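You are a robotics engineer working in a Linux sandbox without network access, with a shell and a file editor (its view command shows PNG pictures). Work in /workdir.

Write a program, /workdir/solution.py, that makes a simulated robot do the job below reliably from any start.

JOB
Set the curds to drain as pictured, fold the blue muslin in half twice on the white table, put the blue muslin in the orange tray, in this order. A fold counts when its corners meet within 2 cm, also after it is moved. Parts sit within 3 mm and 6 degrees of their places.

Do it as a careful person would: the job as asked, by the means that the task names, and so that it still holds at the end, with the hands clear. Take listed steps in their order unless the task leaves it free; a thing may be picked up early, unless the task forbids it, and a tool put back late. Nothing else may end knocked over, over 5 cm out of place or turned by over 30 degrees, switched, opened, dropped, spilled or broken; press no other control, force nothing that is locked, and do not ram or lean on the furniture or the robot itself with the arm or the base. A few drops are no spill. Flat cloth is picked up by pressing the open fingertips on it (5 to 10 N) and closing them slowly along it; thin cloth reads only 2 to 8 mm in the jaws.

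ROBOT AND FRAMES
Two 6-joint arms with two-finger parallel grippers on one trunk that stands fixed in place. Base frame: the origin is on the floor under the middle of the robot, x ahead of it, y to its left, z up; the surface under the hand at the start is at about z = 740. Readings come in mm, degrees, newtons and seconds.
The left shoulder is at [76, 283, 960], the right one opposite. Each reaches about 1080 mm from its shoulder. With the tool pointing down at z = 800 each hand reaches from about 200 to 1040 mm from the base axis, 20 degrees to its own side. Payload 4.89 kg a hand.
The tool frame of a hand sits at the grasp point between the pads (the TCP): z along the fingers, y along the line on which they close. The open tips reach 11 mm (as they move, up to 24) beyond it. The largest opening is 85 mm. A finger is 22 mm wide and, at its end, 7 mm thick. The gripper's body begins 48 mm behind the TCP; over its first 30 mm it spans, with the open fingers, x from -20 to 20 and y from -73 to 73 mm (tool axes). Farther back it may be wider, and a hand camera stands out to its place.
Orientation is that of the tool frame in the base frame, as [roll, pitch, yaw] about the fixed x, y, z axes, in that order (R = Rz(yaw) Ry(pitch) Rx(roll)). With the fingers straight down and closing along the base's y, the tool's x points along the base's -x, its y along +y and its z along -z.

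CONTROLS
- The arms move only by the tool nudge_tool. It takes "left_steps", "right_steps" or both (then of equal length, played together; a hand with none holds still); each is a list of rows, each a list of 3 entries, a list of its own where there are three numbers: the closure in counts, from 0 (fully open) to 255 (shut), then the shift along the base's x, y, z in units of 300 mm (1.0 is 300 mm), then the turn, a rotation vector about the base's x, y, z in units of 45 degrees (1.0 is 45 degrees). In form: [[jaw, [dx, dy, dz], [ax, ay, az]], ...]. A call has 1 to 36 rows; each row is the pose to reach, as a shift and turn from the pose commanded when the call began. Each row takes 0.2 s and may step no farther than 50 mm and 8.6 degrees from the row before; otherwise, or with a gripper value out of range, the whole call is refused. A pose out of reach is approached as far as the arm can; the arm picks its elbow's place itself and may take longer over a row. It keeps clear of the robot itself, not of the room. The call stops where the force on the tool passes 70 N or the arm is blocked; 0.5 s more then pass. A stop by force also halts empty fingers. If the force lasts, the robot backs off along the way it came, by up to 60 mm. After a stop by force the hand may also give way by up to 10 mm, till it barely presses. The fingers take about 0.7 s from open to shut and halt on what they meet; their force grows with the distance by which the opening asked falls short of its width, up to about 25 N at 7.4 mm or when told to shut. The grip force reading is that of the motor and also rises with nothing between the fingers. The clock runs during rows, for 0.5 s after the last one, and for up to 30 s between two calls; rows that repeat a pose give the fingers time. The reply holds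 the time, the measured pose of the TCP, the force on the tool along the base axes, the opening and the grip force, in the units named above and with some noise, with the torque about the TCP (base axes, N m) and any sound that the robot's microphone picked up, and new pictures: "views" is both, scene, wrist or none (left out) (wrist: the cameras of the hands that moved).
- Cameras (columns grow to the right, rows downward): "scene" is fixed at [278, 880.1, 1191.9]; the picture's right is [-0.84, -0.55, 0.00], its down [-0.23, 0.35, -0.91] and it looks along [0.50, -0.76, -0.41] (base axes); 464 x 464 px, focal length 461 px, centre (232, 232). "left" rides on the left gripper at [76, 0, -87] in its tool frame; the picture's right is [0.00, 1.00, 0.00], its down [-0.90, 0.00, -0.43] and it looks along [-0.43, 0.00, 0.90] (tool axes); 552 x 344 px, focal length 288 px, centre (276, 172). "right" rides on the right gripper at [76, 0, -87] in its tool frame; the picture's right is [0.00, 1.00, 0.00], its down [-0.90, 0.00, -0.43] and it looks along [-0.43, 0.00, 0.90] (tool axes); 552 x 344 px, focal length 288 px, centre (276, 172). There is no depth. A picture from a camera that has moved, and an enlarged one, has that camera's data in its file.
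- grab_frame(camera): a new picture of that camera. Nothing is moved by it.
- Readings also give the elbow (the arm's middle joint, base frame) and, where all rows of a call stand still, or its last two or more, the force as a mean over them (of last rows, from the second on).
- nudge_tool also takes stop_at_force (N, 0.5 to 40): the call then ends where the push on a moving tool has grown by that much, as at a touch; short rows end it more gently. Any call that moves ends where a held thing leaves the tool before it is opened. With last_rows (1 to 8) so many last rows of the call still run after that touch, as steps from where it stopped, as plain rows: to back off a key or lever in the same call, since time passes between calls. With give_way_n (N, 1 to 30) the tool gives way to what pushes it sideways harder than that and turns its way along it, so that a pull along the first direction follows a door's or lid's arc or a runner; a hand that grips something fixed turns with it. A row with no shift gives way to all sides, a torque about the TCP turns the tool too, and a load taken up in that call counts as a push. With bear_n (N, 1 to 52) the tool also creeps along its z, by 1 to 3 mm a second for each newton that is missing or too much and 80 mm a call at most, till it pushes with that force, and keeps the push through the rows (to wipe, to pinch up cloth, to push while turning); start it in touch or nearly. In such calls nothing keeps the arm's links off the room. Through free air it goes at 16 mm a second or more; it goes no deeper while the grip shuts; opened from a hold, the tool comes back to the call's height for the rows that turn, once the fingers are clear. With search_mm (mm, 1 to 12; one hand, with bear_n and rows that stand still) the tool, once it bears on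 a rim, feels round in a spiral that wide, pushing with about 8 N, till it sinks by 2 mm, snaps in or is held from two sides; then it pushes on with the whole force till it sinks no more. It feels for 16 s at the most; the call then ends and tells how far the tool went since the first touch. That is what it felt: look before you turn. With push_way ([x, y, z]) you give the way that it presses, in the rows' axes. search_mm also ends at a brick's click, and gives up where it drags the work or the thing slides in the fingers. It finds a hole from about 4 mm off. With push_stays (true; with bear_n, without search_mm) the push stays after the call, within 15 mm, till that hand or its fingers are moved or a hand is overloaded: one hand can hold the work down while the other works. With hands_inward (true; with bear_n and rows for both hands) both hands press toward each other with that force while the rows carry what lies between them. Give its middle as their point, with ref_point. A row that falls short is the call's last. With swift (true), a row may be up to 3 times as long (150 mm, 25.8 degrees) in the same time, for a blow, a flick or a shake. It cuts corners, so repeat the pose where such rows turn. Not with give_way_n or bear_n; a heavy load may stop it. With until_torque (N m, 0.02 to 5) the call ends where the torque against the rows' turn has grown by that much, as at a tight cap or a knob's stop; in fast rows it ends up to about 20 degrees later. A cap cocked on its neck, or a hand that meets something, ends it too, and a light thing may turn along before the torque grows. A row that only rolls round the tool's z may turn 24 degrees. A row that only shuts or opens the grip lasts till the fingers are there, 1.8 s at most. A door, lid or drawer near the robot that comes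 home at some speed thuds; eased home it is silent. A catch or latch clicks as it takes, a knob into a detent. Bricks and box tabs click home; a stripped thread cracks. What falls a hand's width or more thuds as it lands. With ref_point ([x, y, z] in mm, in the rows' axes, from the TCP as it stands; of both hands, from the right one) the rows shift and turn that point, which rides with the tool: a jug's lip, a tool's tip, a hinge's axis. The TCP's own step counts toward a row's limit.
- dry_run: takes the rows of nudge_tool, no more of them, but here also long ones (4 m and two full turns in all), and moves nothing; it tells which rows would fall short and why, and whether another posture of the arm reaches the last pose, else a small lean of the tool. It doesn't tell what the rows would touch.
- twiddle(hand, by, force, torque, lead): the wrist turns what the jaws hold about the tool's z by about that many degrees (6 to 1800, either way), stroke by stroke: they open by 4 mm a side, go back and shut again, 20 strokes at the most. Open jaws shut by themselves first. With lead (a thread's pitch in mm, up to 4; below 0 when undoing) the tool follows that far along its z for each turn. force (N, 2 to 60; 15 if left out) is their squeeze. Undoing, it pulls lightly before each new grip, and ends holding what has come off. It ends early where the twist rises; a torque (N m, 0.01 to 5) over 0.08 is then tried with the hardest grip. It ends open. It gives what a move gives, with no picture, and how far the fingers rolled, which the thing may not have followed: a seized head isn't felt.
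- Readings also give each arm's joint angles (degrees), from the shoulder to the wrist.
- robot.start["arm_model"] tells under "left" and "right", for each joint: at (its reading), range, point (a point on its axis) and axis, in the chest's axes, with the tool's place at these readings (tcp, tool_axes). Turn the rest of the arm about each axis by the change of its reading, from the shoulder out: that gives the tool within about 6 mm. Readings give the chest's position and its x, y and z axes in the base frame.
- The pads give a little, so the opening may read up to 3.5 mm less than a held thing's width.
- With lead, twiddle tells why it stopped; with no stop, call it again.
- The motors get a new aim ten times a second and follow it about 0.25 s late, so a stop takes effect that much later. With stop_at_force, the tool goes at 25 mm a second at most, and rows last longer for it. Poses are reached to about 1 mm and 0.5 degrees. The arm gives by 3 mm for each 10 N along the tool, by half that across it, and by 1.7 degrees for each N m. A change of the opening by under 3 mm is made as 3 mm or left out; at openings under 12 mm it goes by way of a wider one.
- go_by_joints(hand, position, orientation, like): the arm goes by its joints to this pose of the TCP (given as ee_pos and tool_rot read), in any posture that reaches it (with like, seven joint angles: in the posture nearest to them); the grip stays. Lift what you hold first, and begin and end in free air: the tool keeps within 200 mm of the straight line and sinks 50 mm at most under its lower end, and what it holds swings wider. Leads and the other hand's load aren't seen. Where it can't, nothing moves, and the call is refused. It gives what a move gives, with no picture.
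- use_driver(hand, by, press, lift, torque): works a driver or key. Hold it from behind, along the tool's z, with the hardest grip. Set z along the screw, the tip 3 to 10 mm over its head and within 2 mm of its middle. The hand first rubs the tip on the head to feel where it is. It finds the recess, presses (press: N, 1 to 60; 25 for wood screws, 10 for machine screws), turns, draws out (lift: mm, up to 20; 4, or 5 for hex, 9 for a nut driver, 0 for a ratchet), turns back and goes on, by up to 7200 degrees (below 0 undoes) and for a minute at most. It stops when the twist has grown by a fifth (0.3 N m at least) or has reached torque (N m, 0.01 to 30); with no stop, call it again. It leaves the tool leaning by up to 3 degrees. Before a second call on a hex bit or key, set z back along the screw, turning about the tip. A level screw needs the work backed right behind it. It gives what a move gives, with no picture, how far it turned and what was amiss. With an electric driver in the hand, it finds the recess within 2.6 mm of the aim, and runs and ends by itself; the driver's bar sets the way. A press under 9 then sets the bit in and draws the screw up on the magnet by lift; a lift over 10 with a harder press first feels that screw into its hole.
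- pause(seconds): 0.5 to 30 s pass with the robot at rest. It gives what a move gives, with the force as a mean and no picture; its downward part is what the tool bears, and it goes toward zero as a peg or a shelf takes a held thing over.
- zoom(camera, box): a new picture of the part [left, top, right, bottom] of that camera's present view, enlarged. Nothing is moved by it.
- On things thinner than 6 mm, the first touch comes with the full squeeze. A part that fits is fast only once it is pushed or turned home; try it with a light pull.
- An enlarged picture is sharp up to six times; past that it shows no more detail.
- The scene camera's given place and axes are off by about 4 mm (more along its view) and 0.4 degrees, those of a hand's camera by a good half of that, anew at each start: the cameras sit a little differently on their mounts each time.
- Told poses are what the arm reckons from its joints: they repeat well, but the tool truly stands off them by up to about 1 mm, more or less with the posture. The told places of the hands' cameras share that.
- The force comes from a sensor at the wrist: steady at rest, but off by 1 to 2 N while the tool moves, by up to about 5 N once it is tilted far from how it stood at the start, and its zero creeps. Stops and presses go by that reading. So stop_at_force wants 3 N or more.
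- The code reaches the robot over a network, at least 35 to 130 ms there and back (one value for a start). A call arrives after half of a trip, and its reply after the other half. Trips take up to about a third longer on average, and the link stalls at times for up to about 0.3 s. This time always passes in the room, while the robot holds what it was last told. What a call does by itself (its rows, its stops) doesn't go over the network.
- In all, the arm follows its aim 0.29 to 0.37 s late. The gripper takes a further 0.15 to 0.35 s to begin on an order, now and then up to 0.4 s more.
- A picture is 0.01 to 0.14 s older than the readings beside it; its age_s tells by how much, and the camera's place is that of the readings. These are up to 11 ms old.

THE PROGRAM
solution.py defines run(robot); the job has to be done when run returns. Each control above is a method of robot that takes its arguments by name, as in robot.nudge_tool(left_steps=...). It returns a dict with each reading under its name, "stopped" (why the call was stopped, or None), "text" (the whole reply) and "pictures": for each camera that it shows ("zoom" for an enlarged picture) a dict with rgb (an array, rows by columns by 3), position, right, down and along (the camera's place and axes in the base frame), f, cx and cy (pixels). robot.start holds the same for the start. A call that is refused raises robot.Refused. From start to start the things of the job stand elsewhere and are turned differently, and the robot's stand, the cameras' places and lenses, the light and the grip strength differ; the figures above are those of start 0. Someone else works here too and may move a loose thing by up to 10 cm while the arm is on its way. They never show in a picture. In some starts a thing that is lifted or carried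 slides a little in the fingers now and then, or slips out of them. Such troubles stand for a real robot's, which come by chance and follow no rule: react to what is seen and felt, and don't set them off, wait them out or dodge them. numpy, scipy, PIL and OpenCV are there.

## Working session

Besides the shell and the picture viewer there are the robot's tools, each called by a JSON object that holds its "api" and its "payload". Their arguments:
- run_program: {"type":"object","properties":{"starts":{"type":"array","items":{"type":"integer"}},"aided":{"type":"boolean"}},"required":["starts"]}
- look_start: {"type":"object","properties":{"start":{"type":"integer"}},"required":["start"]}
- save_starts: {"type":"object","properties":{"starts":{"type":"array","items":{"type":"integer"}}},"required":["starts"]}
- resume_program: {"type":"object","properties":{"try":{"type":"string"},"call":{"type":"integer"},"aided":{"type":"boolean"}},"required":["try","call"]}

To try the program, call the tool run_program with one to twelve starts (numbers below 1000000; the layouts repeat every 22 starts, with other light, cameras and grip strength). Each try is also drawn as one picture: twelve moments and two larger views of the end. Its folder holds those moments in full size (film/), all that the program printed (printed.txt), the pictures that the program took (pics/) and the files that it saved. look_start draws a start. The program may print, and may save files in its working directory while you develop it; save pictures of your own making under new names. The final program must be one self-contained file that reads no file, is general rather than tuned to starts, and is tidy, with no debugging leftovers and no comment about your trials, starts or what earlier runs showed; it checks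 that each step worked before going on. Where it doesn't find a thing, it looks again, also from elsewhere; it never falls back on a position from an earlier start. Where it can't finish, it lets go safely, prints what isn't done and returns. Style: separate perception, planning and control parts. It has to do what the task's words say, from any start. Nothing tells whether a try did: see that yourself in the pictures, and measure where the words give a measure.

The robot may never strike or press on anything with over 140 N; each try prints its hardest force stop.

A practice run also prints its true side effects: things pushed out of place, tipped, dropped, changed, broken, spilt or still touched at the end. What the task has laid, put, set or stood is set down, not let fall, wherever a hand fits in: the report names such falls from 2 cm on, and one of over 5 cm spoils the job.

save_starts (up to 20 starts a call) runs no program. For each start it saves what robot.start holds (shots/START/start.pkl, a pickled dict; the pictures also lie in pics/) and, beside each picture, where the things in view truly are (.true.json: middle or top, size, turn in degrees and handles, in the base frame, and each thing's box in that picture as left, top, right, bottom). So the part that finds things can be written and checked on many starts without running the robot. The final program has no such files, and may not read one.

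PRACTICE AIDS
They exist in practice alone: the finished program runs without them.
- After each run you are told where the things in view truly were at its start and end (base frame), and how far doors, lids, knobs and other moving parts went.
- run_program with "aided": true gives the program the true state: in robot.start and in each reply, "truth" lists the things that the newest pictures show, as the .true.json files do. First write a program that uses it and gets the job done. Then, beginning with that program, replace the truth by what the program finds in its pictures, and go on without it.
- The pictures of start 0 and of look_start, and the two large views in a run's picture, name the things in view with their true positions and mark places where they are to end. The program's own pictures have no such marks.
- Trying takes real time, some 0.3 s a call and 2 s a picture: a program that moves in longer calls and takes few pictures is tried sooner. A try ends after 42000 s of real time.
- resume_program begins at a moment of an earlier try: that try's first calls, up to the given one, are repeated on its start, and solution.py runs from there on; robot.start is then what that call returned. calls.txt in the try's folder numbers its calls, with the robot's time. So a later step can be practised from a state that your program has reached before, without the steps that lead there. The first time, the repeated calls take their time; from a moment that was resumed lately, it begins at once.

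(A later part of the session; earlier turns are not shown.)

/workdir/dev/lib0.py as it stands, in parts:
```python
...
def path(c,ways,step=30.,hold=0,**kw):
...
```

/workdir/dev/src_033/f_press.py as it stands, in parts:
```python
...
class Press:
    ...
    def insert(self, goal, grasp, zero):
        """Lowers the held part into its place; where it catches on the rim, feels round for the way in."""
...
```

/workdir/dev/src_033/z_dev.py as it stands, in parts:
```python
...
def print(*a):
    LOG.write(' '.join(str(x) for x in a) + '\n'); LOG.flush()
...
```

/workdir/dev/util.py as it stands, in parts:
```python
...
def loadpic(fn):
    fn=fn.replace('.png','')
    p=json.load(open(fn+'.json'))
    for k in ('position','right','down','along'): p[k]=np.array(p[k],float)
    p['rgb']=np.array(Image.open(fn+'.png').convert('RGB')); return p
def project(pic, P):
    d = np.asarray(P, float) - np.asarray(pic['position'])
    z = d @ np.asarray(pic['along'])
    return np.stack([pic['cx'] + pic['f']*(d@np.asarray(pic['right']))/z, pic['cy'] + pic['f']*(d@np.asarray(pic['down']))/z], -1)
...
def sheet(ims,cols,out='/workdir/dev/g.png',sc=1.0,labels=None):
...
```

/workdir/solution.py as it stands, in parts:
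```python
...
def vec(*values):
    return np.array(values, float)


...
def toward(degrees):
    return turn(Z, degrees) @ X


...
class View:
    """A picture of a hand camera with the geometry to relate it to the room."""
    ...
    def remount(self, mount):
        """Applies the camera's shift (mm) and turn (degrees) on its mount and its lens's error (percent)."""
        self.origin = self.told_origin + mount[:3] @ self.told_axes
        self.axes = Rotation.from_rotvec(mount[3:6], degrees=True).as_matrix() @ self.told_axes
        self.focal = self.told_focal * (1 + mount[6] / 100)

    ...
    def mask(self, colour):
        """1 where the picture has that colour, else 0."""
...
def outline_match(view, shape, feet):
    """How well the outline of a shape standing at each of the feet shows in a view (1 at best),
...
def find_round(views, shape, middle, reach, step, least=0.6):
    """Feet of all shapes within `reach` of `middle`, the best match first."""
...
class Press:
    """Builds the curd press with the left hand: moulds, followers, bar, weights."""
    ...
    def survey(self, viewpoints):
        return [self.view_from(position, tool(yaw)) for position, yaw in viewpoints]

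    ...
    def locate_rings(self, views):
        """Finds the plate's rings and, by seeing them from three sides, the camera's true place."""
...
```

{"api": "run_program", "payload": {"starts": [110,111,112,113,114,115,116,117,118,119,120,121]}}

```text
start 110: the program ran to its end; ended at 695 s after 334 calls; force stops 0; side effects: none; picture: runs/036_start110/film.png
truly, at the start (base frame, mm): green curd mould middle [851.0, 190.0, 770.0], turned -96.0 degrees; stemmed follower middle [787.0, 323.0, 770.0], turned -85.0 degrees; ring weight middle [772.0, 421.0, 750.0], turned -90.0 degrees; yellow curd mould middle [937.0, 199.0, 770.0], turned -91.0 degrees; stemmed follower middle [772.0, 215.0, 770.0], turned -78.0 degrees; ring weight middle [865.0, 404.0, 750.0], turned -60.0 degrees; red curd mould middle [652.0, 107.0, 770.0], turned -90.0 degrees; stemmed follower middle [888.0, 331.0, 770.0], turned -89.0 degrees; ring weight middle [954.0, 401.0, 750.0], turned -82.0 degrees; pressing bar middle [679.0, 297.0, 746.0], turned -73.0 degrees; blue muslin middle [836.0, -121.0, 740.0], its own corners [[681.0, 38.0, 741.0], [678.0, -265.0, 741.0], [982.0, -273.0, 741.0], [984.0, 29.0, 742.0]], 100% lying open; white table top [950.0, -70.0, 740.0], turned -90.0 degrees; cloth tray top [800.0, -436.0, 744.0], turned -72.0 degrees
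truly, at the end (base frame, mm): green curd mould middle [759.0, 105.0, 778.0], turned -96.0 degrees; stemmed follower middle [787.0, 323.0, 770.0], turned -85.0 degrees; ring weight middle [772.0, 421.0, 750.0], turned -90.0 degrees; yellow curd mould middle [846.0, 105.0, 778.0], turned -91.0 degrees; stemmed follower middle [797.0, 214.0, 770.0], turned -78.0 degrees; ring weight middle [865.0, 404.0, 750.0], turned -60.0 degrees; red curd mould middle [934.0, 112.0, 783.0], turned -13.0 degrees; stemmed follower middle [888.0, 331.0, 770.0], turned -89.0 degrees; ring weight middle [954.0, 401.0, 750.0], turned -82.0 degrees; pressing bar middle [679.0, 297.0, 746.0], turned -73.0 degrees; blue muslin middle [836.0, -121.0, 740.0], its own corners [[681.0, 38.0, 741.0], [678.0, -265.0, 741.0], [982.0, -273.0, 741.0], [984.0, 29.0, 742.0]], 100% lying open; white table top [950.0, -70.0, 740.0], turned -90.0 degrees; cloth tray top [800.0, -436.0, 744.0], turned -72.0 degrees; orange tray middle [800.0, -436.0, 755.0], turned -72.0 degrees; leaflet middle [1096.0, 175.0, 873.0], turned -92.0 degrees
Trying again: stopped in row 28 (left hand): the held thing left the tool; the commanded pose is now the measured one
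Trying again: the follower does not go into its place
Trying again: the follower does not go into its place
Trying again: the follower does not go into its place
Trying again: the follower does not go into its place
Trying again: the follower does not go into its place
Trying again: stopped in row 7 (left hand): the held thing left the tool; the commanded pose is now the measured one
Not done: setting the curds to drain, the muslin's first fold, the muslin's second fold, putting the muslin in the tray; a follower could not be put in its place.

start 111: the program ran to its end; ended at 413 s after 253 calls; force stops 0; side effects: none; picture: runs/036_start111/film.png
truly, at the start (base frame, mm): green curd mould middle [849.0, 198.0, 770.0], turned -85.0 degrees; stemmed follower middle [720.0, 286.0, 770.0], turned -89.0 degrees; ring weight middle [759.0, 383.0, 750.0], turned -80.0 degrees; yellow curd mould middle [942.0, 202.0, 770.0], turned -111.0 degrees; stemmed follower middle [790.0, 273.0, 770.0], turned -89.0 degrees; ring weight middle [845.0, 362.0, 750.0], turned -90.0 degrees; red curd mould middle [758.0, 185.0, 770.0], turned -64.0 degrees; stemmed follower middle [916.0, 291.0, 770.0], turned -80.0 degrees; ring weight middle [954.0, 367.0, 750.0], turned -109.0 degrees; pressing bar middle [657.0, 266.0, 746.0], turned -92.0 degrees; blue muslin middle [836.0, -121.0, 740.0], its own corners [[681.0, 38.0, 741.0], [678.0, -265.0, 741.0], [982.0, -273.0, 741.0], [984.0, 29.0, 742.0]], 100% lying open; white table top [950.0, -70.0, 740.0], turned -90.0 degrees; cloth tray top [919.0, -432.0, 744.0], turned -94.0 degrees; orange tray middle [919.0, -432.0, 755.0], turned -94.0 degrees
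truly, at the end (base frame, mm): green curd mould middle [759.0, 104.0, 778.0], turned -85.0 degrees; stemmed follower middle [758.0, 104.0, 822.0], turned -89.0 degrees; ring weight middle [758.0, 105.0, 833.0], turned -79.0 degrees; yellow curd mould middle [845.0, 105.0, 778.0], turned -111.0 degrees; stemmed follower middle [845.0, 104.0, 822.0], turned -83.0 degrees; ring weight middle [845.0, 105.0, 833.0], turned -90.0 degrees; red curd mould middle [931.0, 105.0, 778.0], turned -23.0 degrees; stemmed follower middle [931.0, 106.0, 822.0], turned -80.0 degrees; ring weight middle [932.0, 106.0, 833.0], turned -109.0 degrees; pressing bar middle [845.0, 105.0, 817.0], turned -180.0 degrees; blue muslin middle [915.0, -435.0, 748.0], its own corners [[841.0, -499.0, 747.0], [844.0, -496.0, 746.0], [841.0, -499.0, 745.0], [848.0, -496.0, 749.0]], 26% lying open; white table top [950.0, -70.0, 740.0], turned -90.0 degrees; cloth tray top [919.0, -432.0, 744.0], turned -94.0 degrees; orange tray middle [919.0, -432.0, 755.0], turned -94.0 degrees
Trying again: the bar is not in the fingers
The job is done.

start 112: the program ran to its end; ended at 392 s after 233 calls; force stops 0; side effects: none; picture: runs/036_start112/film.png
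truly, at the start (base frame, mm): green curd mould middle [851.0, 185.0, 770.0], turned -101.0 degrees; stemmed follower middle [767.0, 240.0, 770.0], turned -111.0 degrees; ring weight middle [766.0, 361.0, 750.0], turned -80.0 degrees; yellow curd mould middle [939.0, 213.0, 770.0], turned -82.0 degrees; stemmed follower middle [842.0, 299.0, 770.0], turned -86.0 degrees; ring weight middle [844.0, 393.0, 750.0], turned -66.0 degrees; red curd mould middle [676.0, 100.0, 770.0], turned -75.0 degrees; stemmed follower middle [952.0, 296.0, 770.0], turned -97.0 degrees; ring weight middle [936.0, 371.0, 750.0], turned -78.0 degrees; pressing bar middle [689.0, 309.0, 746.0], turned -84.0 degrees; blue muslin middle [836.0, -121.0, 740.0], its own corners [[681.0, 38.0, 741.0], [678.0, -265.0, 741.0], [982.0, -273.0, 741.0], [984.0, 30.0, 742.0]], 100% lying open; white table top [950.0, -70.0, 740.0], turned -90.0 degrees; cloth tray top [947.0, -468.0, 744.0], turned -124.0 degrees
truly, at the end (base frame, mm): green curd mould middle [759.0, 106.0, 778.0], turned -102.0 degrees; stemmed follower middle [845.0, 106.0, 822.0], turned -111.0 degrees; ring weight middle [845.0, 106.0, 833.0], turned -79.0 degrees; yellow curd mould middle [844.0, 106.0, 778.0], turned -81.0 degrees; stemmed follower middle [759.0, 106.0, 822.0], turned -86.0 degrees; ring weight middle [759.0, 106.0, 833.0], turned -66.0 degrees; red curd mould middle [931.0, 106.0, 778.0], turned -75.0 degrees; stemmed follower middle [931.0, 106.0, 822.0], turned -97.0 degrees; ring weight middle [931.0, 106.0, 833.0], turned -78.0 degrees; pressing bar middle [846.0, 106.0, 817.0], turned 0.0 degrees; blue muslin middle [942.0, -457.0, 748.0], its own corners [[959.0, -554.0, 746.0], [961.0, -552.0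, 746.0], [963.0, -556.0, 745.0], [958.0, -548.0, 749.0]], 28% lying open; white table top [950.0, -70.0, 740.0], turned -90.0 degrees; cloth tray top [947.0, -468.0, 744.0], turned -124.0 degrees; orange tray middle [947.0, -468.0, 755.0], turned -124.0 degrees
The job is done.

start 113: the program ran to its end; ended at 400 s after 238 calls; force stops 0; side effects: none; picture: runs/036_start113/film.png
truly, at the start (base frame, mm): green curd mould middle [847.0, 181.0, 770.0], turned -78.0 degrees; stemmed follower middle [749.0, 284.0, 770.0], turned -84.0 degrees; ring weight middle [766.0, 387.0, 750.0], turned -63.0 degrees; yellow curd mould middle [938.0, 202.0, 770.0], turned -104.0 degrees; stemmed follower middle [874.0, 311.0, 770.0], turned -86.0 degrees; ring weight middle [855.0, 408.0, 750.0], turned -119.0 degrees; red curd mould middle [752.0, 192.0, 770.0], turned -90.0 degrees; stemmed follower middle [1021.0, 283.0, 770.0], turned -80.0 degrees; ring weight middle [956.0, 383.0, 750.0], turned -77.0 degrees; pressing bar middle [682.0, 245.0, 746.0], turned -85.0 degrees; blue muslin middle [836.0, -121.0, 740.0], its own corners [[681.0, 38.0, 741.0], [678.0, -265.0, 741.0], [982.0, -273.0, 741.0], [984.0, 29.0, 742.0]], 100% lying open; white table top [950.0, -70.0, 740.0], turned -90.0 degrees; cloth tray top [867.0, -447.0, 744.0], turned -114.0 degrees
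truly, at the end (base frame, mm): green curd mould middle [759.0, 104.0, 778.0], turned -77.0 degrees; stemmed follower middle [845.0, 104.0, 822.0], turned -84.0 degrees; ring weight middle [845.0, 104.0, 833.0], turned -63.0 degrees; yellow curd mould middle [845.0, 105.0, 778.0], turned -105.0 degrees; stemmed follower middle [760.0, 104.0, 822.0], turned -85.0 degrees; ring weight middle [760.0, 103.0, 833.0], turned -120.0 degrees; red curd mould middle [930.0, 105.0, 778.0], turned -71.0 degrees; stemmed follower middle [931.0, 104.0, 822.0], turned -80.0 degrees; ring weight middle [930.0, 104.0, 833.0], turned -77.0 degrees; pressing bar middle [844.0, 104.0, 817.0], turned 1.0 degrees; blue muslin middle [857.0, -455.0, 749.0], its own corners [[765.0, -487.0, 747.0], [769.0, -482.0, 746.0], [761.0, -484.0, 745.0], [774.0, -488.0, 750.0]], 27% lying open; white table top [950.0, -70.0, 740.0], turned -90.0 degrees; cloth tray top [867.0, -447.0, 744.0], turned -114.0 degrees; orange tray middle [867.0, -447.0, 755.0], turned -114.0 degrees
The job is done.

start 114: the program ran to its end; ended at 368 s after 231 calls; force stops 0; side effects: none; picture: runs/036_start114/film.png
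truly, at the start (base frame, mm): green curd mould middle [850.0, 181.0, 770.0], turned -93.0 degrees; stemmed follower middle [752.0, 331.0, 770.0], turned -62.0 degrees; ring weight middle [841.0, 433.0, 750.0], turned -109.0 degrees; yellow curd mould middle [941.0, 187.0, 770.0], turned -105.0 degrees; stemmed follower middle [855.0, 262.0, 770.0], turned -91.0 degrees; ring weight middle [864.0, 360.0, 750.0], turned -74.0 degrees; red curd mould middle [765.0, 194.0, 770.0], turned -88.0 degrees; stemmed follower middle [945.0, 280.0, 770.0], turned -70.0 degrees; ring weight middle [971.0, 400.0, 750.0], turned -108.0 degrees; pressing bar middle [661.0, 228.0, 746.0], turned -76.0 degrees; blue muslin middle [836.0, -121.0, 740.0], its own corners [[681.0, 38.0, 741.0], [678.0, -265.0, 741.0], [982.0, -273.0, 741.0], [984.0, 29.0, 742.0]], 100% lying open; white table top [950.0, -70.0, 740.0], turned -90.0 degrees; cloth tray top [871.0, -462.0, 744.0], turned -65.0 degrees
truly, at the end (base frame, mm): green curd mould middle [759.0, 105.0, 778.0], turned -93.0 degrees; stemmed follower middle [759.0, 105.0, 822.0], turned -61.0 degrees; ring weight middle [759.0, 105.0, 833.0], turned -109.0 degrees; yellow curd mould middle [845.0, 105.0, 778.0], turned -105.0 degrees; stemmed follower middle [930.0, 104.0, 822.0], turned -92.0 degrees; ring weight middle [930.0, 105.0, 833.0], turned -74.0 degrees; red curd mould middle [930.0, 104.0, 778.0], turned -58.0 degrees; stemmed follower middle [845.0, 105.0, 822.0], turned -70.0 degrees; ring weight middle [845.0, 105.0, 833.0], turned -107.0 degrees; pressing bar middle [845.0, 105.0, 817.0], turned 0.0 degrees; blue muslin middle [867.0, -460.0, 748.0], its own corners [[837.0, -555.0, 747.0], [839.0,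 -550.0, 746.0], [837.0, -553.0, 745.0], [843.0, -547.0, 749.0]], 27% lying open; white table top [950.0, -70.0, 740.0], turned -90.0 degrees; cloth tray top [871.0, -462.0, 744.0], turned -65.0 degrees; orange tray middle [871.0, -462.0, 755.0], turned -65.0 degrees
The job is done.

start 115: the program ran to its end; ended at 382 s after 231 calls; force stops 0; side effects: none; picture: runs/036_start115/film.png
truly, at the start (base frame, mm): green curd mould middle [851.0, 174.0, 770.0], turned -85.0 degrees; stemmed follower middle [766.0, 305.0, 770.0], turned -88.0 degrees; ring weight middle [817.0, 431.0, 750.0], turned -87.0 degrees; yellow curd mould middle [956.0, 181.0, 770.0], turned -68.0 degrees; stemmed follower middle [853.0, 277.0, 770.0], turned -88.0 degrees; ring weight middle [877.0, 357.0, 750.0], turned -95.0 degrees; red curd mould middle [756.0, 189.0, 770.0], turned -116.0 degrees; stemmed follower middle [937.0, 280.0, 770.0], turned -80.0 degrees; ring weight middle [957.0, 356.0, 750.0], turned -86.0 degrees; pressing bar middle [651.0, 303.0, 746.0], turned -95.0 degrees; blue muslin middle [836.0, -121.0, 740.0], its own corners [[681.0, 38.0, 741.0], [678.0, -265.0, 741.0], [982.0, -273.0, 741.0], [984.0, 29.0, 742.0]], 100% lying open; white table top [950.0, -70.0, 740.0], turned -90.0 degrees; cloth tray top [883.0, -441.0, 744.0], turned -122.0 degrees
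truly, at the end (base frame, mm): green curd mould middle [758.0, 105.0, 778.0], turned -85.0 degrees; stemmed follower middle [759.0, 105.0, 822.0], turned -89.0 degrees; ring weight middle [759.0, 104.0, 833.0], turned -87.0 degrees; yellow curd mould middle [845.0, 105.0, 778.0], turned -68.0 degrees; stemmed follower middle [845.0, 105.0, 822.0], turned -89.0 degrees; ring weight middle [846.0, 105.0, 833.0], turned -96.0 degrees; red curd mould middle [931.0, 105.0, 778.0], turned -85.0 degrees; ring weight middle [932.0, 105.0, 833.0], turned -86.0 degrees; pressing bar middle [846.0, 105.0, 817.0], turned 180.0 degrees; blue muslin middle [875.0, -437.0, 749.0], its own corners [[902.0, -528.0, 747.0], [902.0, -527.0, 746.0], [905.0, -531.0, 745.0], [902.0, -520.0, 749.0]], 27% lying open; white table top [950.0, -70.0, 740.0], turned -90.0 degrees; cloth tray top [883.0, -441.0, 744.0], turned -122.0 degrees; orange tray middle [883.0, -441.0, 755.0], turned -122.0 degrees
The job is done.

start 116: the program ran to its end; ended at 382 s after 231 calls; force stops 0; side effects: none; picture: runs/036_start116/film.png
truly, at the start (base frame, mm): green curd mould middle [840.0, 195.0, 770.0], turned -87.0 degrees; stemmed follower middle [778.0, 302.0, 770.0], turned -106.0 degrees; ring weight middle [783.0, 402.0, 750.0], turned -92.0 degrees; yellow curd mould middle [949.0, 184.0, 770.0], turned -100.0 degrees; stemmed follower middle [878.0, 339.0, 770.0], turned -91.0 degrees; ring weight middle [867.0, 416.0, 750.0], turned -71.0 degrees; red curd mould middle [761.0, 195.0, 770.0], turned -80.0 degrees; stemmed follower middle [938.0, 259.0, 770.0], turned -90.0 degrees; ring weight middle [962.0, 377.0, 750.0], turned -114.0 degrees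; pressing bar middle [661.0, 225.0, 746.0], turned -87.0 degrees; blue muslin middle [836.0, -121.0, 740.0], its own corners [[681.0, 38.0, 741.0], [678.0, -265.0, 741.0], [982.0, -273.0, 741.0], [984.0, 29.0, 742.0]], 100% lying open; white table top [950.0, -70.0, 740.0], turned -90.0 degrees; cloth tray top [820.0, -440.0, 744.0], turned -105.0 degrees
truly, at the end (base frame, mm): green curd mould middle [759.0, 105.0, 778.0], turned -87.0 degrees; stemmed follower middle [844.0, 104.0, 822.0], turned -106.0 degrees; ring weight middle [845.0, 104.0, 833.0], turned -92.0 degrees; yellow curd mould middle [845.0, 104.0, 778.0], turned -100.0 degrees; stemmed follower middle [759.0, 104.0, 822.0], turned -91.0 degrees; ring weight middle [759.0, 105.0, 833.0], turned -71.0 degrees; red curd mould middle [930.0, 105.0, 778.0], turned -79.0 degrees; stemmed follower middle [931.0, 104.0, 822.0], turned -90.0 degrees; ring weight middle [931.0, 104.0, 833.0], turned -114.0 degrees; pressing bar middle [845.0, 104.0, 817.0], turned 0.0 degrees; blue muslin middle [815.0, -446.0, 747.0], its own corners [[731.0, -494.0, 747.0], [734.0, -492.0, 746.0], [731.0, -494.0, 745.0], [737.0, -493.0, 749.0]], 27% lying open; white table top [950.0, -70.0, 740.0], turned -90.0 degrees; cloth tray top [820.0, -440.0, 744.0], turned -105.0 degrees; orange tray middle [820.0, -440.0, 755.0], turned -105.0 degrees
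The job is done.

start 117: the program ran to its end; ended at 411 s after 254 calls; force stops 0; side effects: none; picture: runs/036_start117/film.png
truly, at the start (base frame, mm): green curd mould middle [847.0, 216.0, 770.0], turned -88.0 degrees; stemmed follower middle [755.0, 280.0, 770.0], turned -100.0 degrees; ring weight middle [864.0, 441.0, 750.0], turned -77.0 degrees; yellow curd mould middle [936.0, 212.0, 770.0], turned -105.0 degrees; stemmed follower middle [857.0, 341.0, 770.0], turned -81.0 degrees; ring weight middle [756.0, 361.0, 750.0], turned -81.0 degrees; red curd mould middle [660.0, 95.0, 770.0], turned -75.0 degrees; stemmed follower middle [1011.0, 325.0, 770.0], turned -99.0 degrees; ring weight middle [921.0, 378.0, 750.0], turned -90.0 degrees; pressing bar middle [686.0, 258.0, 746.0], turned -93.0 degrees; blue muslin middle [836.0, -121.0, 740.0], its own corners [[681.0, 38.0, 741.0], [678.0, -265.0, 741.0], [982.0, -273.0, 741.0], [984.0, 29.0, 742.0]], 100% lying open; white table top [950.0, -70.0, 740.0], turned -90.0 degrees; cloth tray top [937.0, -432.0, 744.0], turned -76.0 degrees; mustard portion middle [600.0, 765.0, 752.0], turned -90.0 degrees; old wedge middle [717.0, 764.0, 752.0], turned 10.0 degrees
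truly, at the end (base frame, mm): green curd mould middle [759.0, 105.0, 778.0], turned -85.0 degrees; stemmed follower middle [845.0, 105.0, 822.0], turned -100.0 degrees; ring weight middle [759.0, 105.0, 833.0], turned -78.0 degrees; yellow curd mould middle [845.0, 105.0, 778.0], turned -105.0 degrees; stemmed follower middle [759.0, 104.0, 822.0], turned -81.0 degrees; ring weight middle [846.0, 105.0, 833.0], turned -81.0 degrees; red curd mould middle [930.0, 105.0, 778.0], turned -74.0 degrees; stemmed follower middle [931.0, 105.0, 822.0], turned -99.0 degrees; ring weight middle [931.0, 105.0, 833.0], turned -85.0 degrees; pressing bar middle [847.0, 104.0, 817.0], turned -180.0 degrees; blue muslin middle [932.0, -431.0, 748.0], its own corners [[881.0, -514.0, 746.0], [884.0, -514.0, 746.0], [884.0, -518.0, 745.0], [885.0, -510.0, 750.0]], 27% lying open; white table top [950.0, -70.0, 740.0], turned -90.0 degrees; cloth tray top [937.0, -432.0, 744.0], turned -76.0 degrees; orange tray middle [937.0, -432.0, 755.0], turned -76.0 degrees
Trying again: stopped in row 13 (left hand): the held thing left the tool; the commanded pose is now the measured one
The job is done.

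start 118: the program ran to its end; ended at 393 s after 251 calls; force stops 0; side effects: none; picture: runs/036_start118/film.png
truly, at the start (base frame, mm): green curd mould middle [840.0, 215.0, 770.0], turned -90.0 degrees; stemmed follower middle [771.0, 309.0, 770.0], turned -79.0 degrees; ring weight middle [791.0, 405.0, 750.0], turned -107.0 degrees; yellow curd mould middle [938.0, 185.0, 770.0], turned -110.0 degrees; stemmed follower middle [854.0, 304.0, 770.0], turned -89.0 degrees; ring weight middle [855.0, 388.0, 750.0], turned -91.0 degrees; red curd mould middle [752.0, 208.0, 770.0], turned -106.0 degrees; stemmed follower middle [962.0, 296.0, 770.0], turned -91.0 degrees; ring weight middle [929.0, 385.0, 750.0], turned -115.0 degrees; pressing bar middle [666.0, 274.0, 746.0], turned -93.0 degrees; blue muslin middle [836.0, -121.0, 740.0], its own corners [[681.0, 38.0, 741.0], [678.0, -265.0, 741.0], [982.0, -273.0, 741.0], [984.0, 29.0, 742.0]], 100% lying open; white table top [950.0, -70.0, 740.0], turned -90.0 degrees; cloth tray top [786.0, -426.0, 744.0], turned -103.0 degrees
truly, at the end (base frame, mm): green curd mould middle [759.0, 105.0, 778.0], turned -90.0 degrees; stemmed follower middle [759.0, 105.0, 822.0], turned -79.0 degrees; ring weight middle [758.0, 105.0, 833.0], turned -106.0 degrees; yellow curd mould middle [845.0, 105.0, 778.0], turned -110.0 degrees; stemmed follower middle [844.0, 104.0, 822.0], turned -89.0 degrees; ring weight middle [844.0, 104.0, 833.0], turned -91.0 degrees; red curd mould middle [930.0, 105.0, 778.0], turned -106.0 degrees; stemmed follower middle [931.0, 105.0, 822.0], turned -91.0 degrees; pressing bar middle [846.0, 105.0, 817.0], turned -180.0 degrees; blue muslin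 middle [779.0, -430.0, 749.0], its own corners [[695.0, -480.0, 747.0], [700.0, -469.0, 747.0], [695.0, -471.0, 745.0], [703.0, -481.0, 749.0]], 26% lying open; white table top [950.0, -70.0, 740.0], turned -90.0 degrees; cloth tray top [786.0, -426.0, 744.0], turned -103.0 degrees; orange tray middle [786.0, -426.0, 755.0], turned -103.0 degrees
Trying again: the yellow mould is not in the fingers
The job is done.

start 119: the program ran to its end; ended at 392 s after 231 calls; force stops 0; side effects: none; picture: runs/036_start119/film.png
truly, at the start (base frame, mm): green curd mould middle [847.0, 211.0, 770.0], turned -101.0 degrees; stemmed follower middle [758.0, 229.0, 770.0], turned -94.0 degrees; ring weight middle [883.0, 439.0, 750.0], turned -85.0 degrees; yellow curd mould middle [959.0, 184.0, 770.0], turned -78.0 degrees; stemmed follower middle [819.0, 326.0, 770.0], turned -100.0 degrees; ring weight middle [807.0, 405.0, 750.0], turned -82.0 degrees; red curd mould middle [663.0, 91.0, 770.0], turned -89.0 degrees; stemmed follower middle [960.0, 285.0, 770.0], turned -85.0 degrees; ring weight middle [920.0, 363.0, 750.0], turned -70.0 degrees; pressing bar middle [657.0, 274.0, 746.0], turned -100.0 degrees; blue muslin middle [836.0, -121.0, 740.0], its own corners [[681.0, 38.0, 741.0], [678.0, -265.0, 741.0], [982.0, -273.0, 741.0], [984.0, 29.0, 742.0]], 100% lying open; white table top [950.0, -70.0, 740.0], turned -90.0 degrees; cloth tray top [873.0, -448.0, 744.0], turned -76.0 degrees
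truly, at the end (base frame, mm): green curd mould middle [760.0, 105.0, 778.0], turned -101.0 degrees; stemmed follower middle [845.0, 105.0, 822.0], turned -94.0 degrees; ring weight middle [759.0, 104.0, 833.0], turned -85.0 degrees; yellow curd mould middle [846.0, 105.0, 778.0], turned -77.0 degrees; stemmed follower middle [759.0, 104.0, 822.0], turned -100.0 degrees; ring weight middle [845.0, 105.0, 833.0], turned -82.0 degrees; red curd mould middle [931.0, 105.0, 778.0], turned -88.0 degrees; stemmed follower middle [931.0, 105.0, 822.0], turned -85.0 degrees; ring weight middle [931.0, 105.0, 833.0], turned -70.0 degrees; pressing bar middle [845.0, 105.0, 817.0], turned -180.0 degrees; blue muslin middle [869.0, -448.0, 747.0], its own corners [[819.0, -534.0, 747.0], [821.0, -529.0, 746.0], [819.0, -532.0, 745.0], [825.0, -528.0, 749.0]], 27% lying open; white table top [950.0, -70.0, 740.0], turned -90.0 degrees; cloth tray top [873.0, -448.0, 744.0], turned -76.0 degrees; orange tray middle [873.0, -448.0, 755.0], turned -76.0 degrees
The job is done.

start 120: the program ran to its end; ended at 521 s after 297 calls; force stops 0; side effects: none; picture: runs/036_start120/film.png
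truly, at the start (base frame, mm): green curd mould middle [854.0, 186.0, 770.0], turned -90.0 degrees; stemmed follower middle [781.0, 291.0, 770.0], turned -109.0 degrees; ring weight middle [848.0, 442.0, 750.0], turned -80.0 degrees; yellow curd mould middle [950.0, 187.0, 770.0], turned -105.0 degrees; stemmed follower middle [861.0, 289.0, 770.0], turned -99.0 degrees; ring weight middle [783.0, 366.0, 750.0], turned -81.0 degrees; red curd mould middle [755.0, 205.0, 770.0], turned -89.0 degrees; stemmed follower middle [955.0, 281.0, 770.0], turned -83.0 degrees; ring weight middle [957.0, 375.0, 750.0], turned -82.0 degrees; pressing bar middle [634.0, 242.0, 746.0], turned -91.0 degrees; blue muslin middle [836.0, -121.0, 740.0], its own corners [[681.0, 38.0, 741.0], [678.0, -265.0, 741.0], [982.0, -273.0, 741.0], [984.0, 29.0, 742.0]], 100% lying open; white table top [950.0, -70.0, 740.0], turned -90.0 degrees; cloth tray top [800.0, -442.0, 744.0], turned -120.0 degrees
truly, at the end (base frame, mm): green curd mould middle [759.0, 105.0, 778.0], turned -90.0 degrees; stemmed follower middle [759.0, 105.0, 822.0], turned -109.0 degrees; ring weight middle [760.0, 105.0, 833.0], turned -80.0 degrees; yellow curd mould middle [845.0, 105.0, 778.0], turned -105.0 degrees; stemmed follower middle [845.0, 105.0, 822.0], turned -99.0 degrees; ring weight middle [845.0, 105.0, 833.0], turned -81.0 degrees; red curd mould middle [931.0, 105.0, 778.0], turned -89.0 degrees; stemmed follower middle [931.0, 105.0, 822.0], turned -82.0 degrees; ring weight middle [931.0, 105.0, 833.0], turned -82.0 degrees; pressing bar middle [845.0, 104.0, 817.0], turned -180.0 degrees; blue muslin middle [792.0, -443.0, 748.0], its own corners [[822.0, -539.0, 747.0], [821.0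, -534.0, 746.0], [823.0, -538.0, 745.0], [822.0, -530.0, 749.0]], 27% lying open; white table top [950.0, -70.0, 740.0], turned -90.0 degrees; cloth tray top [800.0, -442.0, 744.0], turned -120.0 degrees; orange tray middle [800.0, -442.0, 755.0], turned -120.0 degrees
Trying again: no bar is in sight
Trying again: the bar is not where it was
Trying again: no bar is in sight
Trying again: the bar is not where it was
The job is done.

start 121: the program ran to its end; ended at 390 s after 231 calls; force stops 0; side effects: none; picture: runs/036_start121/film.png
truly, at the start (base frame, mm): green curd mould middle [847.0, 177.0, 770.0], turned -102.0 degrees; stemmed follower middle [771.0, 298.0, 770.0], turned -83.0 degrees; ring weight middle [823.0, 436.0, 750.0], turned -67.0 degrees; yellow curd mould middle [931.0, 188.0, 770.0], turned -95.0 degrees; stemmed follower middle [854.0, 266.0, 770.0], turned -86.0 degrees; ring weight middle [760.0, 368.0, 750.0], turned -81.0 degrees; red curd mould middle [752.0, 218.0, 770.0], turned -98.0 degrees; stemmed follower middle [957.0, 306.0, 770.0], turned -71.0 degrees; ring weight middle [950.0, 411.0, 750.0], turned -82.0 degrees; pressing bar middle [665.0, 287.0, 746.0], turned -103.0 degrees; blue muslin middle [836.0, -121.0, 740.0], its own corners [[681.0, 38.0, 741.0], [678.0, -265.0, 741.0], [982.0, -273.0, 741.0], [984.0, 29.0, 742.0]], 100% lying open; white table top [950.0, -70.0, 740.0], turned -90.0 degrees; cloth tray top [846.0, -437.0, 744.0], turned -125.0 degrees
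truly, at the end (base frame, mm): green curd mould middle [759.0, 105.0, 778.0], turned -102.0 degrees; stemmed follower middle [845.0, 104.0, 822.0], turned -83.0 degrees; ring weight middle [759.0, 104.0, 833.0], turned -67.0 degrees; yellow curd mould middle [845.0, 104.0, 778.0], turned -95.0 degrees; ring weight middle [845.0, 105.0, 833.0], turned -80.0 degrees; red curd mould middle [931.0, 104.0, 778.0], turned -98.0 degrees; stemmed follower middle [759.0, 104.0, 822.0], turned -72.0 degrees; ring weight middle [931.0, 104.0, 833.0], turned -82.0 degrees; pressing bar middle [847.0, 104.0, 817.0], turned 180.0 degrees; blue muslin middle [843.0, -435.0, 748.0], its own corners [[864.0, -531.0, 747.0], [863.0, -527.0, 746.0], [863.0, -533.0, 745.0], [867.0, -525.0, 748.0]], 27% lying open; white table top [950.0, -70.0, 740.0], turned -90.0 degrees; cloth tray top [846.0, -437.0, 744.0], turned -125.0 degrees; orange tray middle [846.0, -437.0, 755.0], turned -125.0 degrees
The job is done.
```

```bash
cd /workdir; ls runs/036_start110/pics | sed -n '1,200p' | grep png | tr '\n' ' ' | cut -c1-1200; echo; sed -n 48,76p runs/036_start110/calls.txt | tr '\n' ';'
```

```text
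000_left.png 000_right.png 000_scene.png 004_left.png 006_left.png 009_left.png 011_left.png 012_zoom.png 013_zoom.png 014_zoom.png 017_left.png 018_zoom.png 019_zoom.png 020_zoom.png 022_left.png 023_zoom.png 024_zoom.png 025_zoom.png 028_left.png 029_zoom.png 034_left.png 035_zoom.png 038_left.png 039_zoom.png 045_left.png 048_left.png 049_zoom.png 054_left.png 055_zoom.png 058_left.png 059_zoom.png 065_left.png 067_left.png 068_zoom.png 073_left.png 074_zoom.png 080_left.png 083_left.png 085_left.png 088_left.png 091_left.png 092_zoom.png 096_left.png 097_zoom.png 100_left.png 101_zoom.png 105_left.png 106_zoom.png 114_left.png 115_zoom.png 128_left.png 130_left.png 133_left.png 135_left.png 137_left.png 140_left.png 141_zoom.png 145_left.png 146_zoom.png 149_left.png 150_zoom.png 154_left.png 155_zoom.png 162_left.png 163_zoom.png 176_left.png 178_left.png 180_left.png 182_left.png 184_left.png 187_left.png 189_left.png 191_left.png 194_left.png 195_zoom.png 199_left.png 200_zoom.png 202_left.png 203_zoom.png 207_left.png 208_zoom.png 216_left.png 217_zoom.png 229_left.png 232_left.png 234_left.png 236_left.png 238_left.png 240_left.png 242_left.png 244_left.png 247_left.png 24

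48 67.0 s grab_frame;49 67.1 s zoom;50 68.6 s nudge_tool;51 71.8 s nudge_tool;52 73.3 s nudge_tool;53 75.0 s nudge_tool;54 75.1 s grab_frame;55 77.0 s nudge_tool;56 77.1 s grab_frame;57 77.2 s zoom;58 78.6 s nudge_tool;59 80.7 s nudge_tool;60 82.2 s nudge_tool;61 82.3 s grab_frame;62 82.4 s zoom;63 89.2 s nudge_tool;64 90.8 s nudge_tool;65 92.5 s nudge_tool;66 93.6 s nudge_tool;67 93.7 s grab_frame;68 97.1 s nudge_tool;69 97.2 s grab_frame;70 99.0 s nudge_tool;71 99.2 s grab_frame;72 104.9 s nudge_tool;73 105.0 s grab_frame;74 111.3 s nudge_tool;75 111.4 s grab_frame;76 111.6 s zoom;
```

```bash
cd /workdir && python3 - <<'E'
import sys; sys.path.insert(0,'/workdir/dev')
from util import *
d='/workdir/runs/036_start110/pics/'
names=['073_left','080_left','083_left','085_left','088_left','091_left']
ims=[loadpic(d+n)['rgb'] for n in names]
sheet(ims,3,labels=names,sc=0.9)
E
sed -n 76,104p runs/036_start110/calls.txt | tr '\n' ';'
```

```text
76 111.6 s zoom;77 112.9 s nudge_tool;78 115.0 s nudge_tool;79 116.6 s nudge_tool;80 116.7 s grab_frame;81 116.8 s zoom;82 123.1 s nudge_tool;83 123.2 s grab_frame;84 123.3 s zoom;85 124.6 s nudge_tool;86 126.2 s nudge_tool;87 127.1 s nudge_tool;88 127.2 s grab_frame;89 127.3 s zoom;90 128.7 s nudge_tool;91 130.2 s nudge_tool;92 147.5 s nudge_tool;93 149.0 s nudge_tool;94 149.9 s nudge_tool;95 150.1 s grab_frame;96 150.2 s zoom;97 151.6 s nudge_tool;98 153.2 s nudge_tool;99 170.5 s nudge_tool;100 172.1 s nudge_tool;101 173.0 s nudge_tool;102 178.9 s nudge_tool;103 181.8 s nudge_tool;104 183.4 s nudge_tool;
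```

View /workdir/dev/g.png

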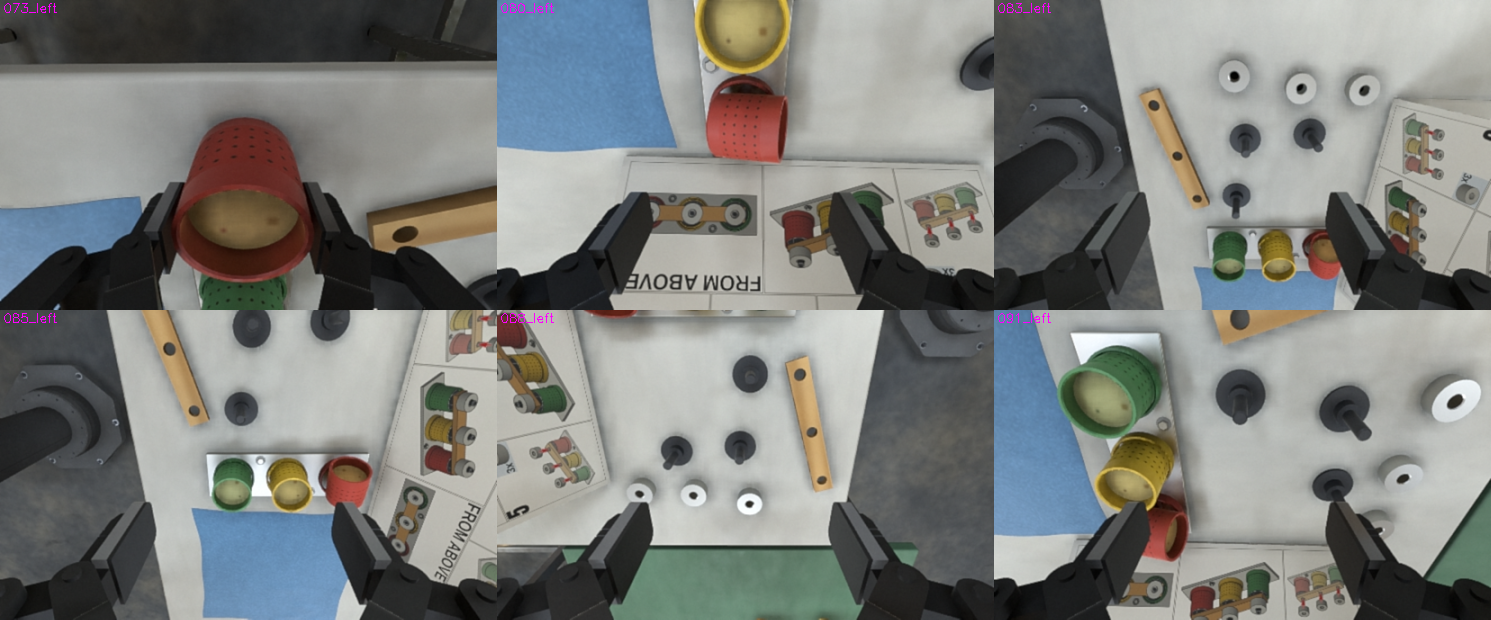

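```bash
cd /workdir && cat > dev/d4.py <<'E'
import glob,re,collections
for run in ['%03d'%k for k in range(12,37)]:
    ds=sorted(glob.glob('/workdir/runs/%s_start*'%run),key=lambda s:int(s.split('start')[1])); out=[]; n=0
    for d in ds:
        try: L=open(d+'/log.txt').read().split('\n')
        except: continue
        if not any('curd mould' in l and l.startswith('   T') for l in L): continue
        n+=1
        tip={(re.match(r'   T (.*?) \[',l)[1]) for l in L if l.startswith('   T') and float(l.split('tilt')[1])>25}
        slips=sum(('left the' in l) and l.startswith('Trying') for l in L)
        bad=[l for l in L if l.startswith('Not done: setting') or 'Trouble: a ' in l]
        if slips or tip or bad: out.append('%s:%d%s%s'%(d.split('start')[1],slips,' TIP '+','.join(t.split()[-1] for t in tip) if tip else '',' FAIL' if bad else ''))
    if n: print(run,n,' | '.join(out))
E
python3 dev/d4.py; ls runs/036_start120/pics | grep 'left.png' | tr '\n' ' ' | sed 's/_left.png//g'
```

```text
018 2 
019 12 0:1 | 1:0 TIP mould FAIL | 6:1 TIP mould | 15:0 FAIL
024 12 
000 004 006 009 011 013 019 025 031 037 041 048 050 056 060 067 069 075 079 086 088 094 098 105 107 113 117 124 126 131 135 142 144 146 148 150 153 155 157 160 162 164 167 169 171 173 176 178 180 182 185 187 189 191 194 196 198 200 202 205 207 209 211 214 221 223 229 231 236 240 246 248 253 257 263 265 270 274 280 283 285 300 319 
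```

```bash
cd /workdir && python3 - <<'E'
import sys; sys.path.insert(0,'/workdir/dev')
from util import *
d='/workdir/runs/036_start120/pics/'
names=['004_left','006_left','009_left','160_left','162_left','176_left']
ims=[loadpic(d+n)['rgb'] for n in names]
sheet(ims,3,labels=names,sc=0.9)
E
for r in 013 014 015 016 017 018 019 020 024; do echo $r $(ls -d runs/${r}_* | wc -l) $(cat runs/${r}_*/log.txt runs/${r}_*/printed.txt 2>/dev/null | grep -a 'Trying\|Not done\|Mishap:' | cut -c1-70 | sed 's/row [0-9]*//; s/Trying again: //' | sort | uniq -c | tr -s ' ' | tr '\n' ';'); done
```

```text
013 5
014 6
015 6
016 6
017 12
018 8
019 12 6 no follower is in sight; 2 no red mould is in sight; 5 no yellow mould is in sight; 2 stopped in (left hand): the held thing left the t; 5 the follower is not in the fingers; 1 the yellow mould does not show in its place; 2 the yellow mould is not in the fingers;
020 4 1 the muslin is not in both hands; 4 the muslin's corners are not in the hand;
024 12 1 Not done: the muslin's second fold, putting the muslin in the tray; st; 1 Not done: the muslin's second fold, putting the muslin in the tray; th; 1 the fingers met something on their way to the bar; 1 the green mould is not in the fingers; 1 the yellow mould is not in the fingers;
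```

View /workdir/dev/g.png

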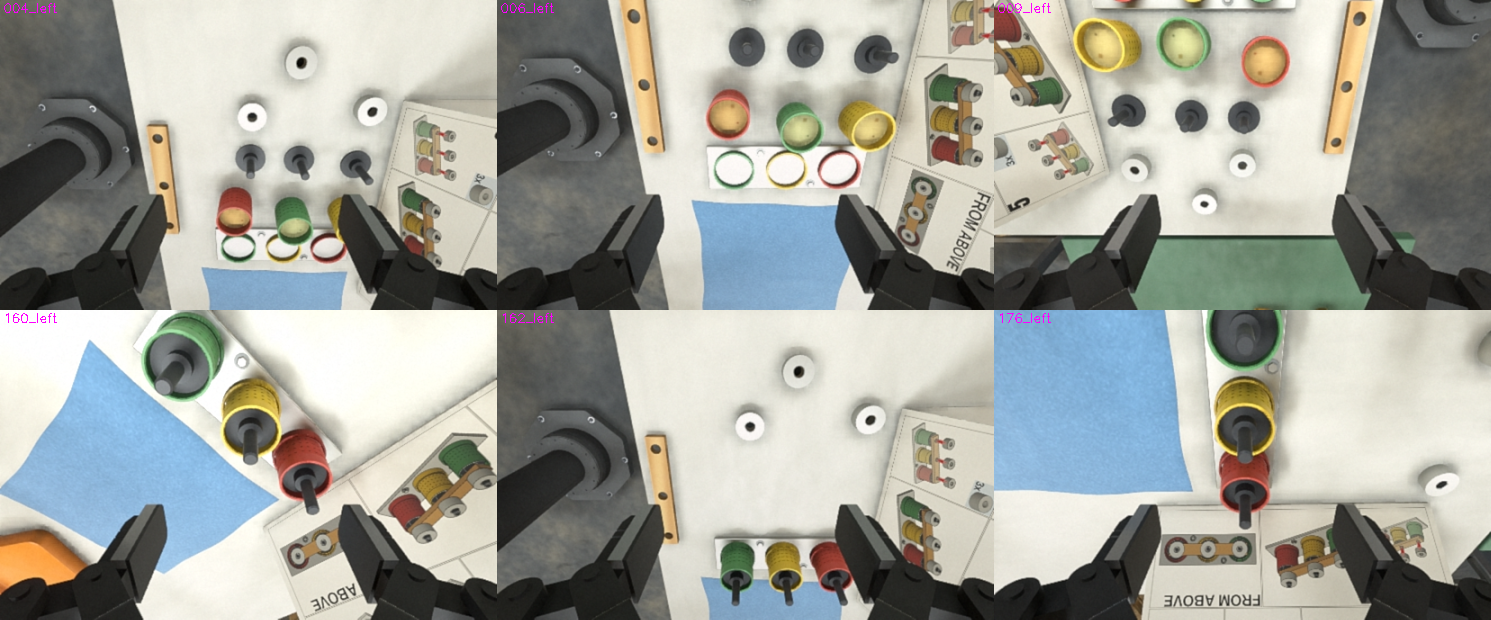

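```bash
cd /workdir && ls shots | wc -l; ls shots | tr '\n' ' '; cat > dev/d5.py <<'E'
import sys; sys.path.insert(0,'/workdir/dev'); sys.path.insert(0,'/workdir')
from util import *
import solution as S
d='/workdir/runs/036_start120/pics/'
ims=[]
for n in ['004_left','006_left','009_left']:
    p=loadpic(d+n); v=S.View(p,85.0)
    holes=[S.vec(634,242,740)+S.toward(-91)*86*k for k in (-1,0,1)]
    print(n,[tuple(np.round(np.ravel(S.outline_match(v,S.BAR_HOLE,h[None])),2)) for h in holes])
    for h in holes:
        u,w=v.project(h+12*S.Z).astype(int); 
        if not(20<u<532 and 20<w<324): continue
        c=p['rgb'][w-20:w+20,u-20:u+20]; m=np.dstack([v.mask('wood'),v.mask('shade'),v.mask('pale')])[w-20:w+20,u-20:u+20]*255
        ims+= [cv2.resize(c,(160,160),interpolation=0),cv2.resize(m.astype(np.uint8),(160,160),interpolation=0)]
sheet(ims,6)
E
python3 dev/d5.py
```

```text
16
0 1 10 11 12 13 14 15 2 3 4 5 6 7 8 9 004_left [(np.float64(0.05), np.float64(1.0)), (np.float64(0.0), np.float64(0.0)), (np.float64(0.0), np.float64(0.0))]
006_left [(np.float64(0.0), np.float64(1.0)), (np.float64(0.0), np.float64(1.0)), (np.float64(0.02), np.float64(1.0))]
009_left [(np.float64(0.72), np.float64(1.0)), (np.float64(0.65), np.float64(1.0)), (np.float64(0.0), np.float64(1.0))]
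```

View /workdir/dev/g.png

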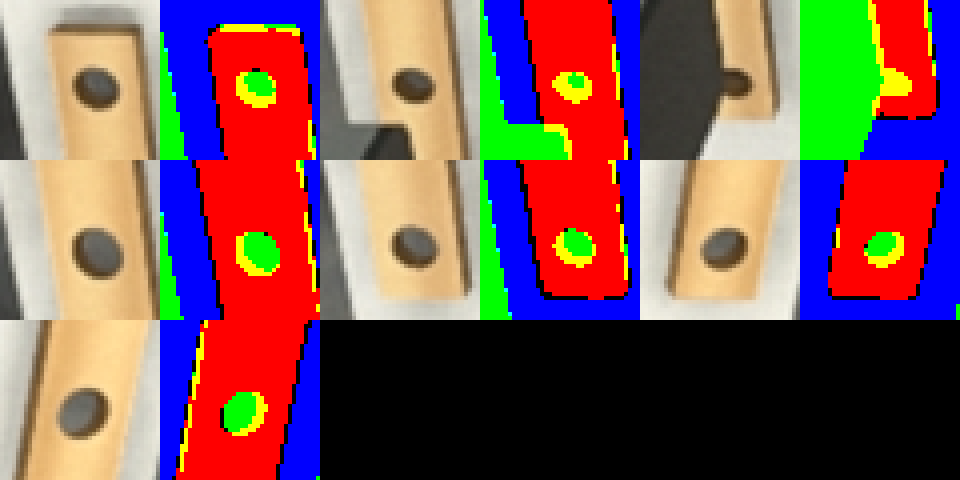

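```bash
cd /workdir && cat > dev/rp.py <<'E'
import sys,glob; sys.path.insert(0,'/workdir/dev'); sys.path.insert(0,'/workdir')
from util import *
import solution as S
np.set_printoptions(precision=2,suppress=True,linewidth=200)
class Fake:
    def __init__(s,d):
        s.files=sorted(f[:-4] for f in glob.glob(d+'/pics/*.png') if '/000_' not in f); s.i=0; s.mount={'left':np.zeros(7),'right':np.zeros(7)}
    def travel(s,*a): pass
    def nxt(s):
        s.i+=1; return S.View(loadpic(s.files[s.i-1]),85.0,s.mount['left'])
    def look(s,h): return s.nxt()
    def enlarge(s,*a): return s.nxt()
    def get(s,n): return S.View(loadpic([f for f in s.files if f.split('/')[-1].startswith('%03d_'%n)][0]),85.0,s.mount['left'])
def start(d):
    h=Fake(d); p=S.Press(h); views=p.survey(p.VIEWPOINTS); p.locate_rings(views)
    for v in views: v.remount(h.mount['left'])
    return h,p,views
E
cat > dev/d6.py <<'E'
from rp import *
h,p,views=start('/workdir/runs/036_start120')
print(h.mount['left'],p.rings)
for vs in [views]+[[v] for v in views]:
    print([(f[:2],round(s,2)) for f,s in S.find_round(vs,S.BAR_HOLE,S.vec(634,242,740),110,2.5,0.2)])
print([f.split('/')[-1] for f in h.files if 155<int(f.split('/')[-1][:3])<226])
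E
cd dev && python3 d6.py
```

```text
[-2.19  0.13 -6.3  -0.33 -0.02  0.11  0.29] {'green': array([758.96, 105.04, 740.  ]), 'yellow': array([844.96, 105.24, 740.  ]), 'red': array([930.96, 105.45, 740.  ])}
[(array([636.5, 327. ]), np.float64(0.97)), (array([634., 242.]), np.float64(0.97)), (array([636.5, 157. ]), np.float64(0.57))]
[(array([636.5, 329.5]), np.float64(0.97))]
[(array([636.5, 327. ]), np.float64(0.98)), (array([634., 157.]), np.float64(0.97)), (array([636.5, 242. ]), np.float64(0.97))]
[(array([634., 242.]), np.float64(0.97)), (array([636.5, 327. ]), np.float64(0.97)), (array([636.5, 159.5]), np.float64(0.3))]
['157_left', '160_left', '162_left', '164_left', '167_left', '169_left', '171_left', '173_left', '176_left', '178_left', '180_left', '182_left', '185_left', '187_left', '189_left', '191_left', '194_left', '196_left', '198_left', '200_left', '202_left', '205_left', '207_left', '209_left', '211_left', '214_left', '215_zoom', '216_zoom', '217_zoom', '221_left', '223_left']
```

```bash
cd /workdir && cat > dev/d6.py <<'E'
from rp import *
h,p,views=start('/workdir/runs/036_start120')
ims=[];lab=[]
for n in (169,171,173,194,196,214):
    v=h.get(n); ims.append(v.rgb.astype(np.uint8)); lab.append(n)
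    print(n,v.origin,[(f[:2],round(s,2)) for f,s in S.find_round([v],S.BAR_HOLE,S.vec(634,242,740),106,1.5,0.2)])
sheet(ims,3,labels=lab,sc=0.8)
E
cd dev && python3 d6.py
```

```text
169 [ 782.39  -18.19 1127.65] [(array([637.5, 157. ]), np.float64(0.25))]
171 [ 582.3   247.01 1128.64] [(array([634.5, 328. ]), np.float64(0.97)), (array([634.5, 242.5]), np.float64(0.97)), (array([633., 157.]), np.float64(0.92))]
173 [ 777.41  178.49 1127.94] []
194 [ 636.29  165.67 1020.03] [(array([634.5, 244. ]), np.float64(0.94)), (array([636., 328.]), np.float64(0.94))]
196 [ 719.86  102.62 1023.47] []
214 [ 636.08  165.74 1020.22] [(array([634.5, 242.5]), np.float64(0.97)), (array([633. , 155.5]), np.float64(0.97)), (array([636. , 329.5]), np.float64(0.94))]
```

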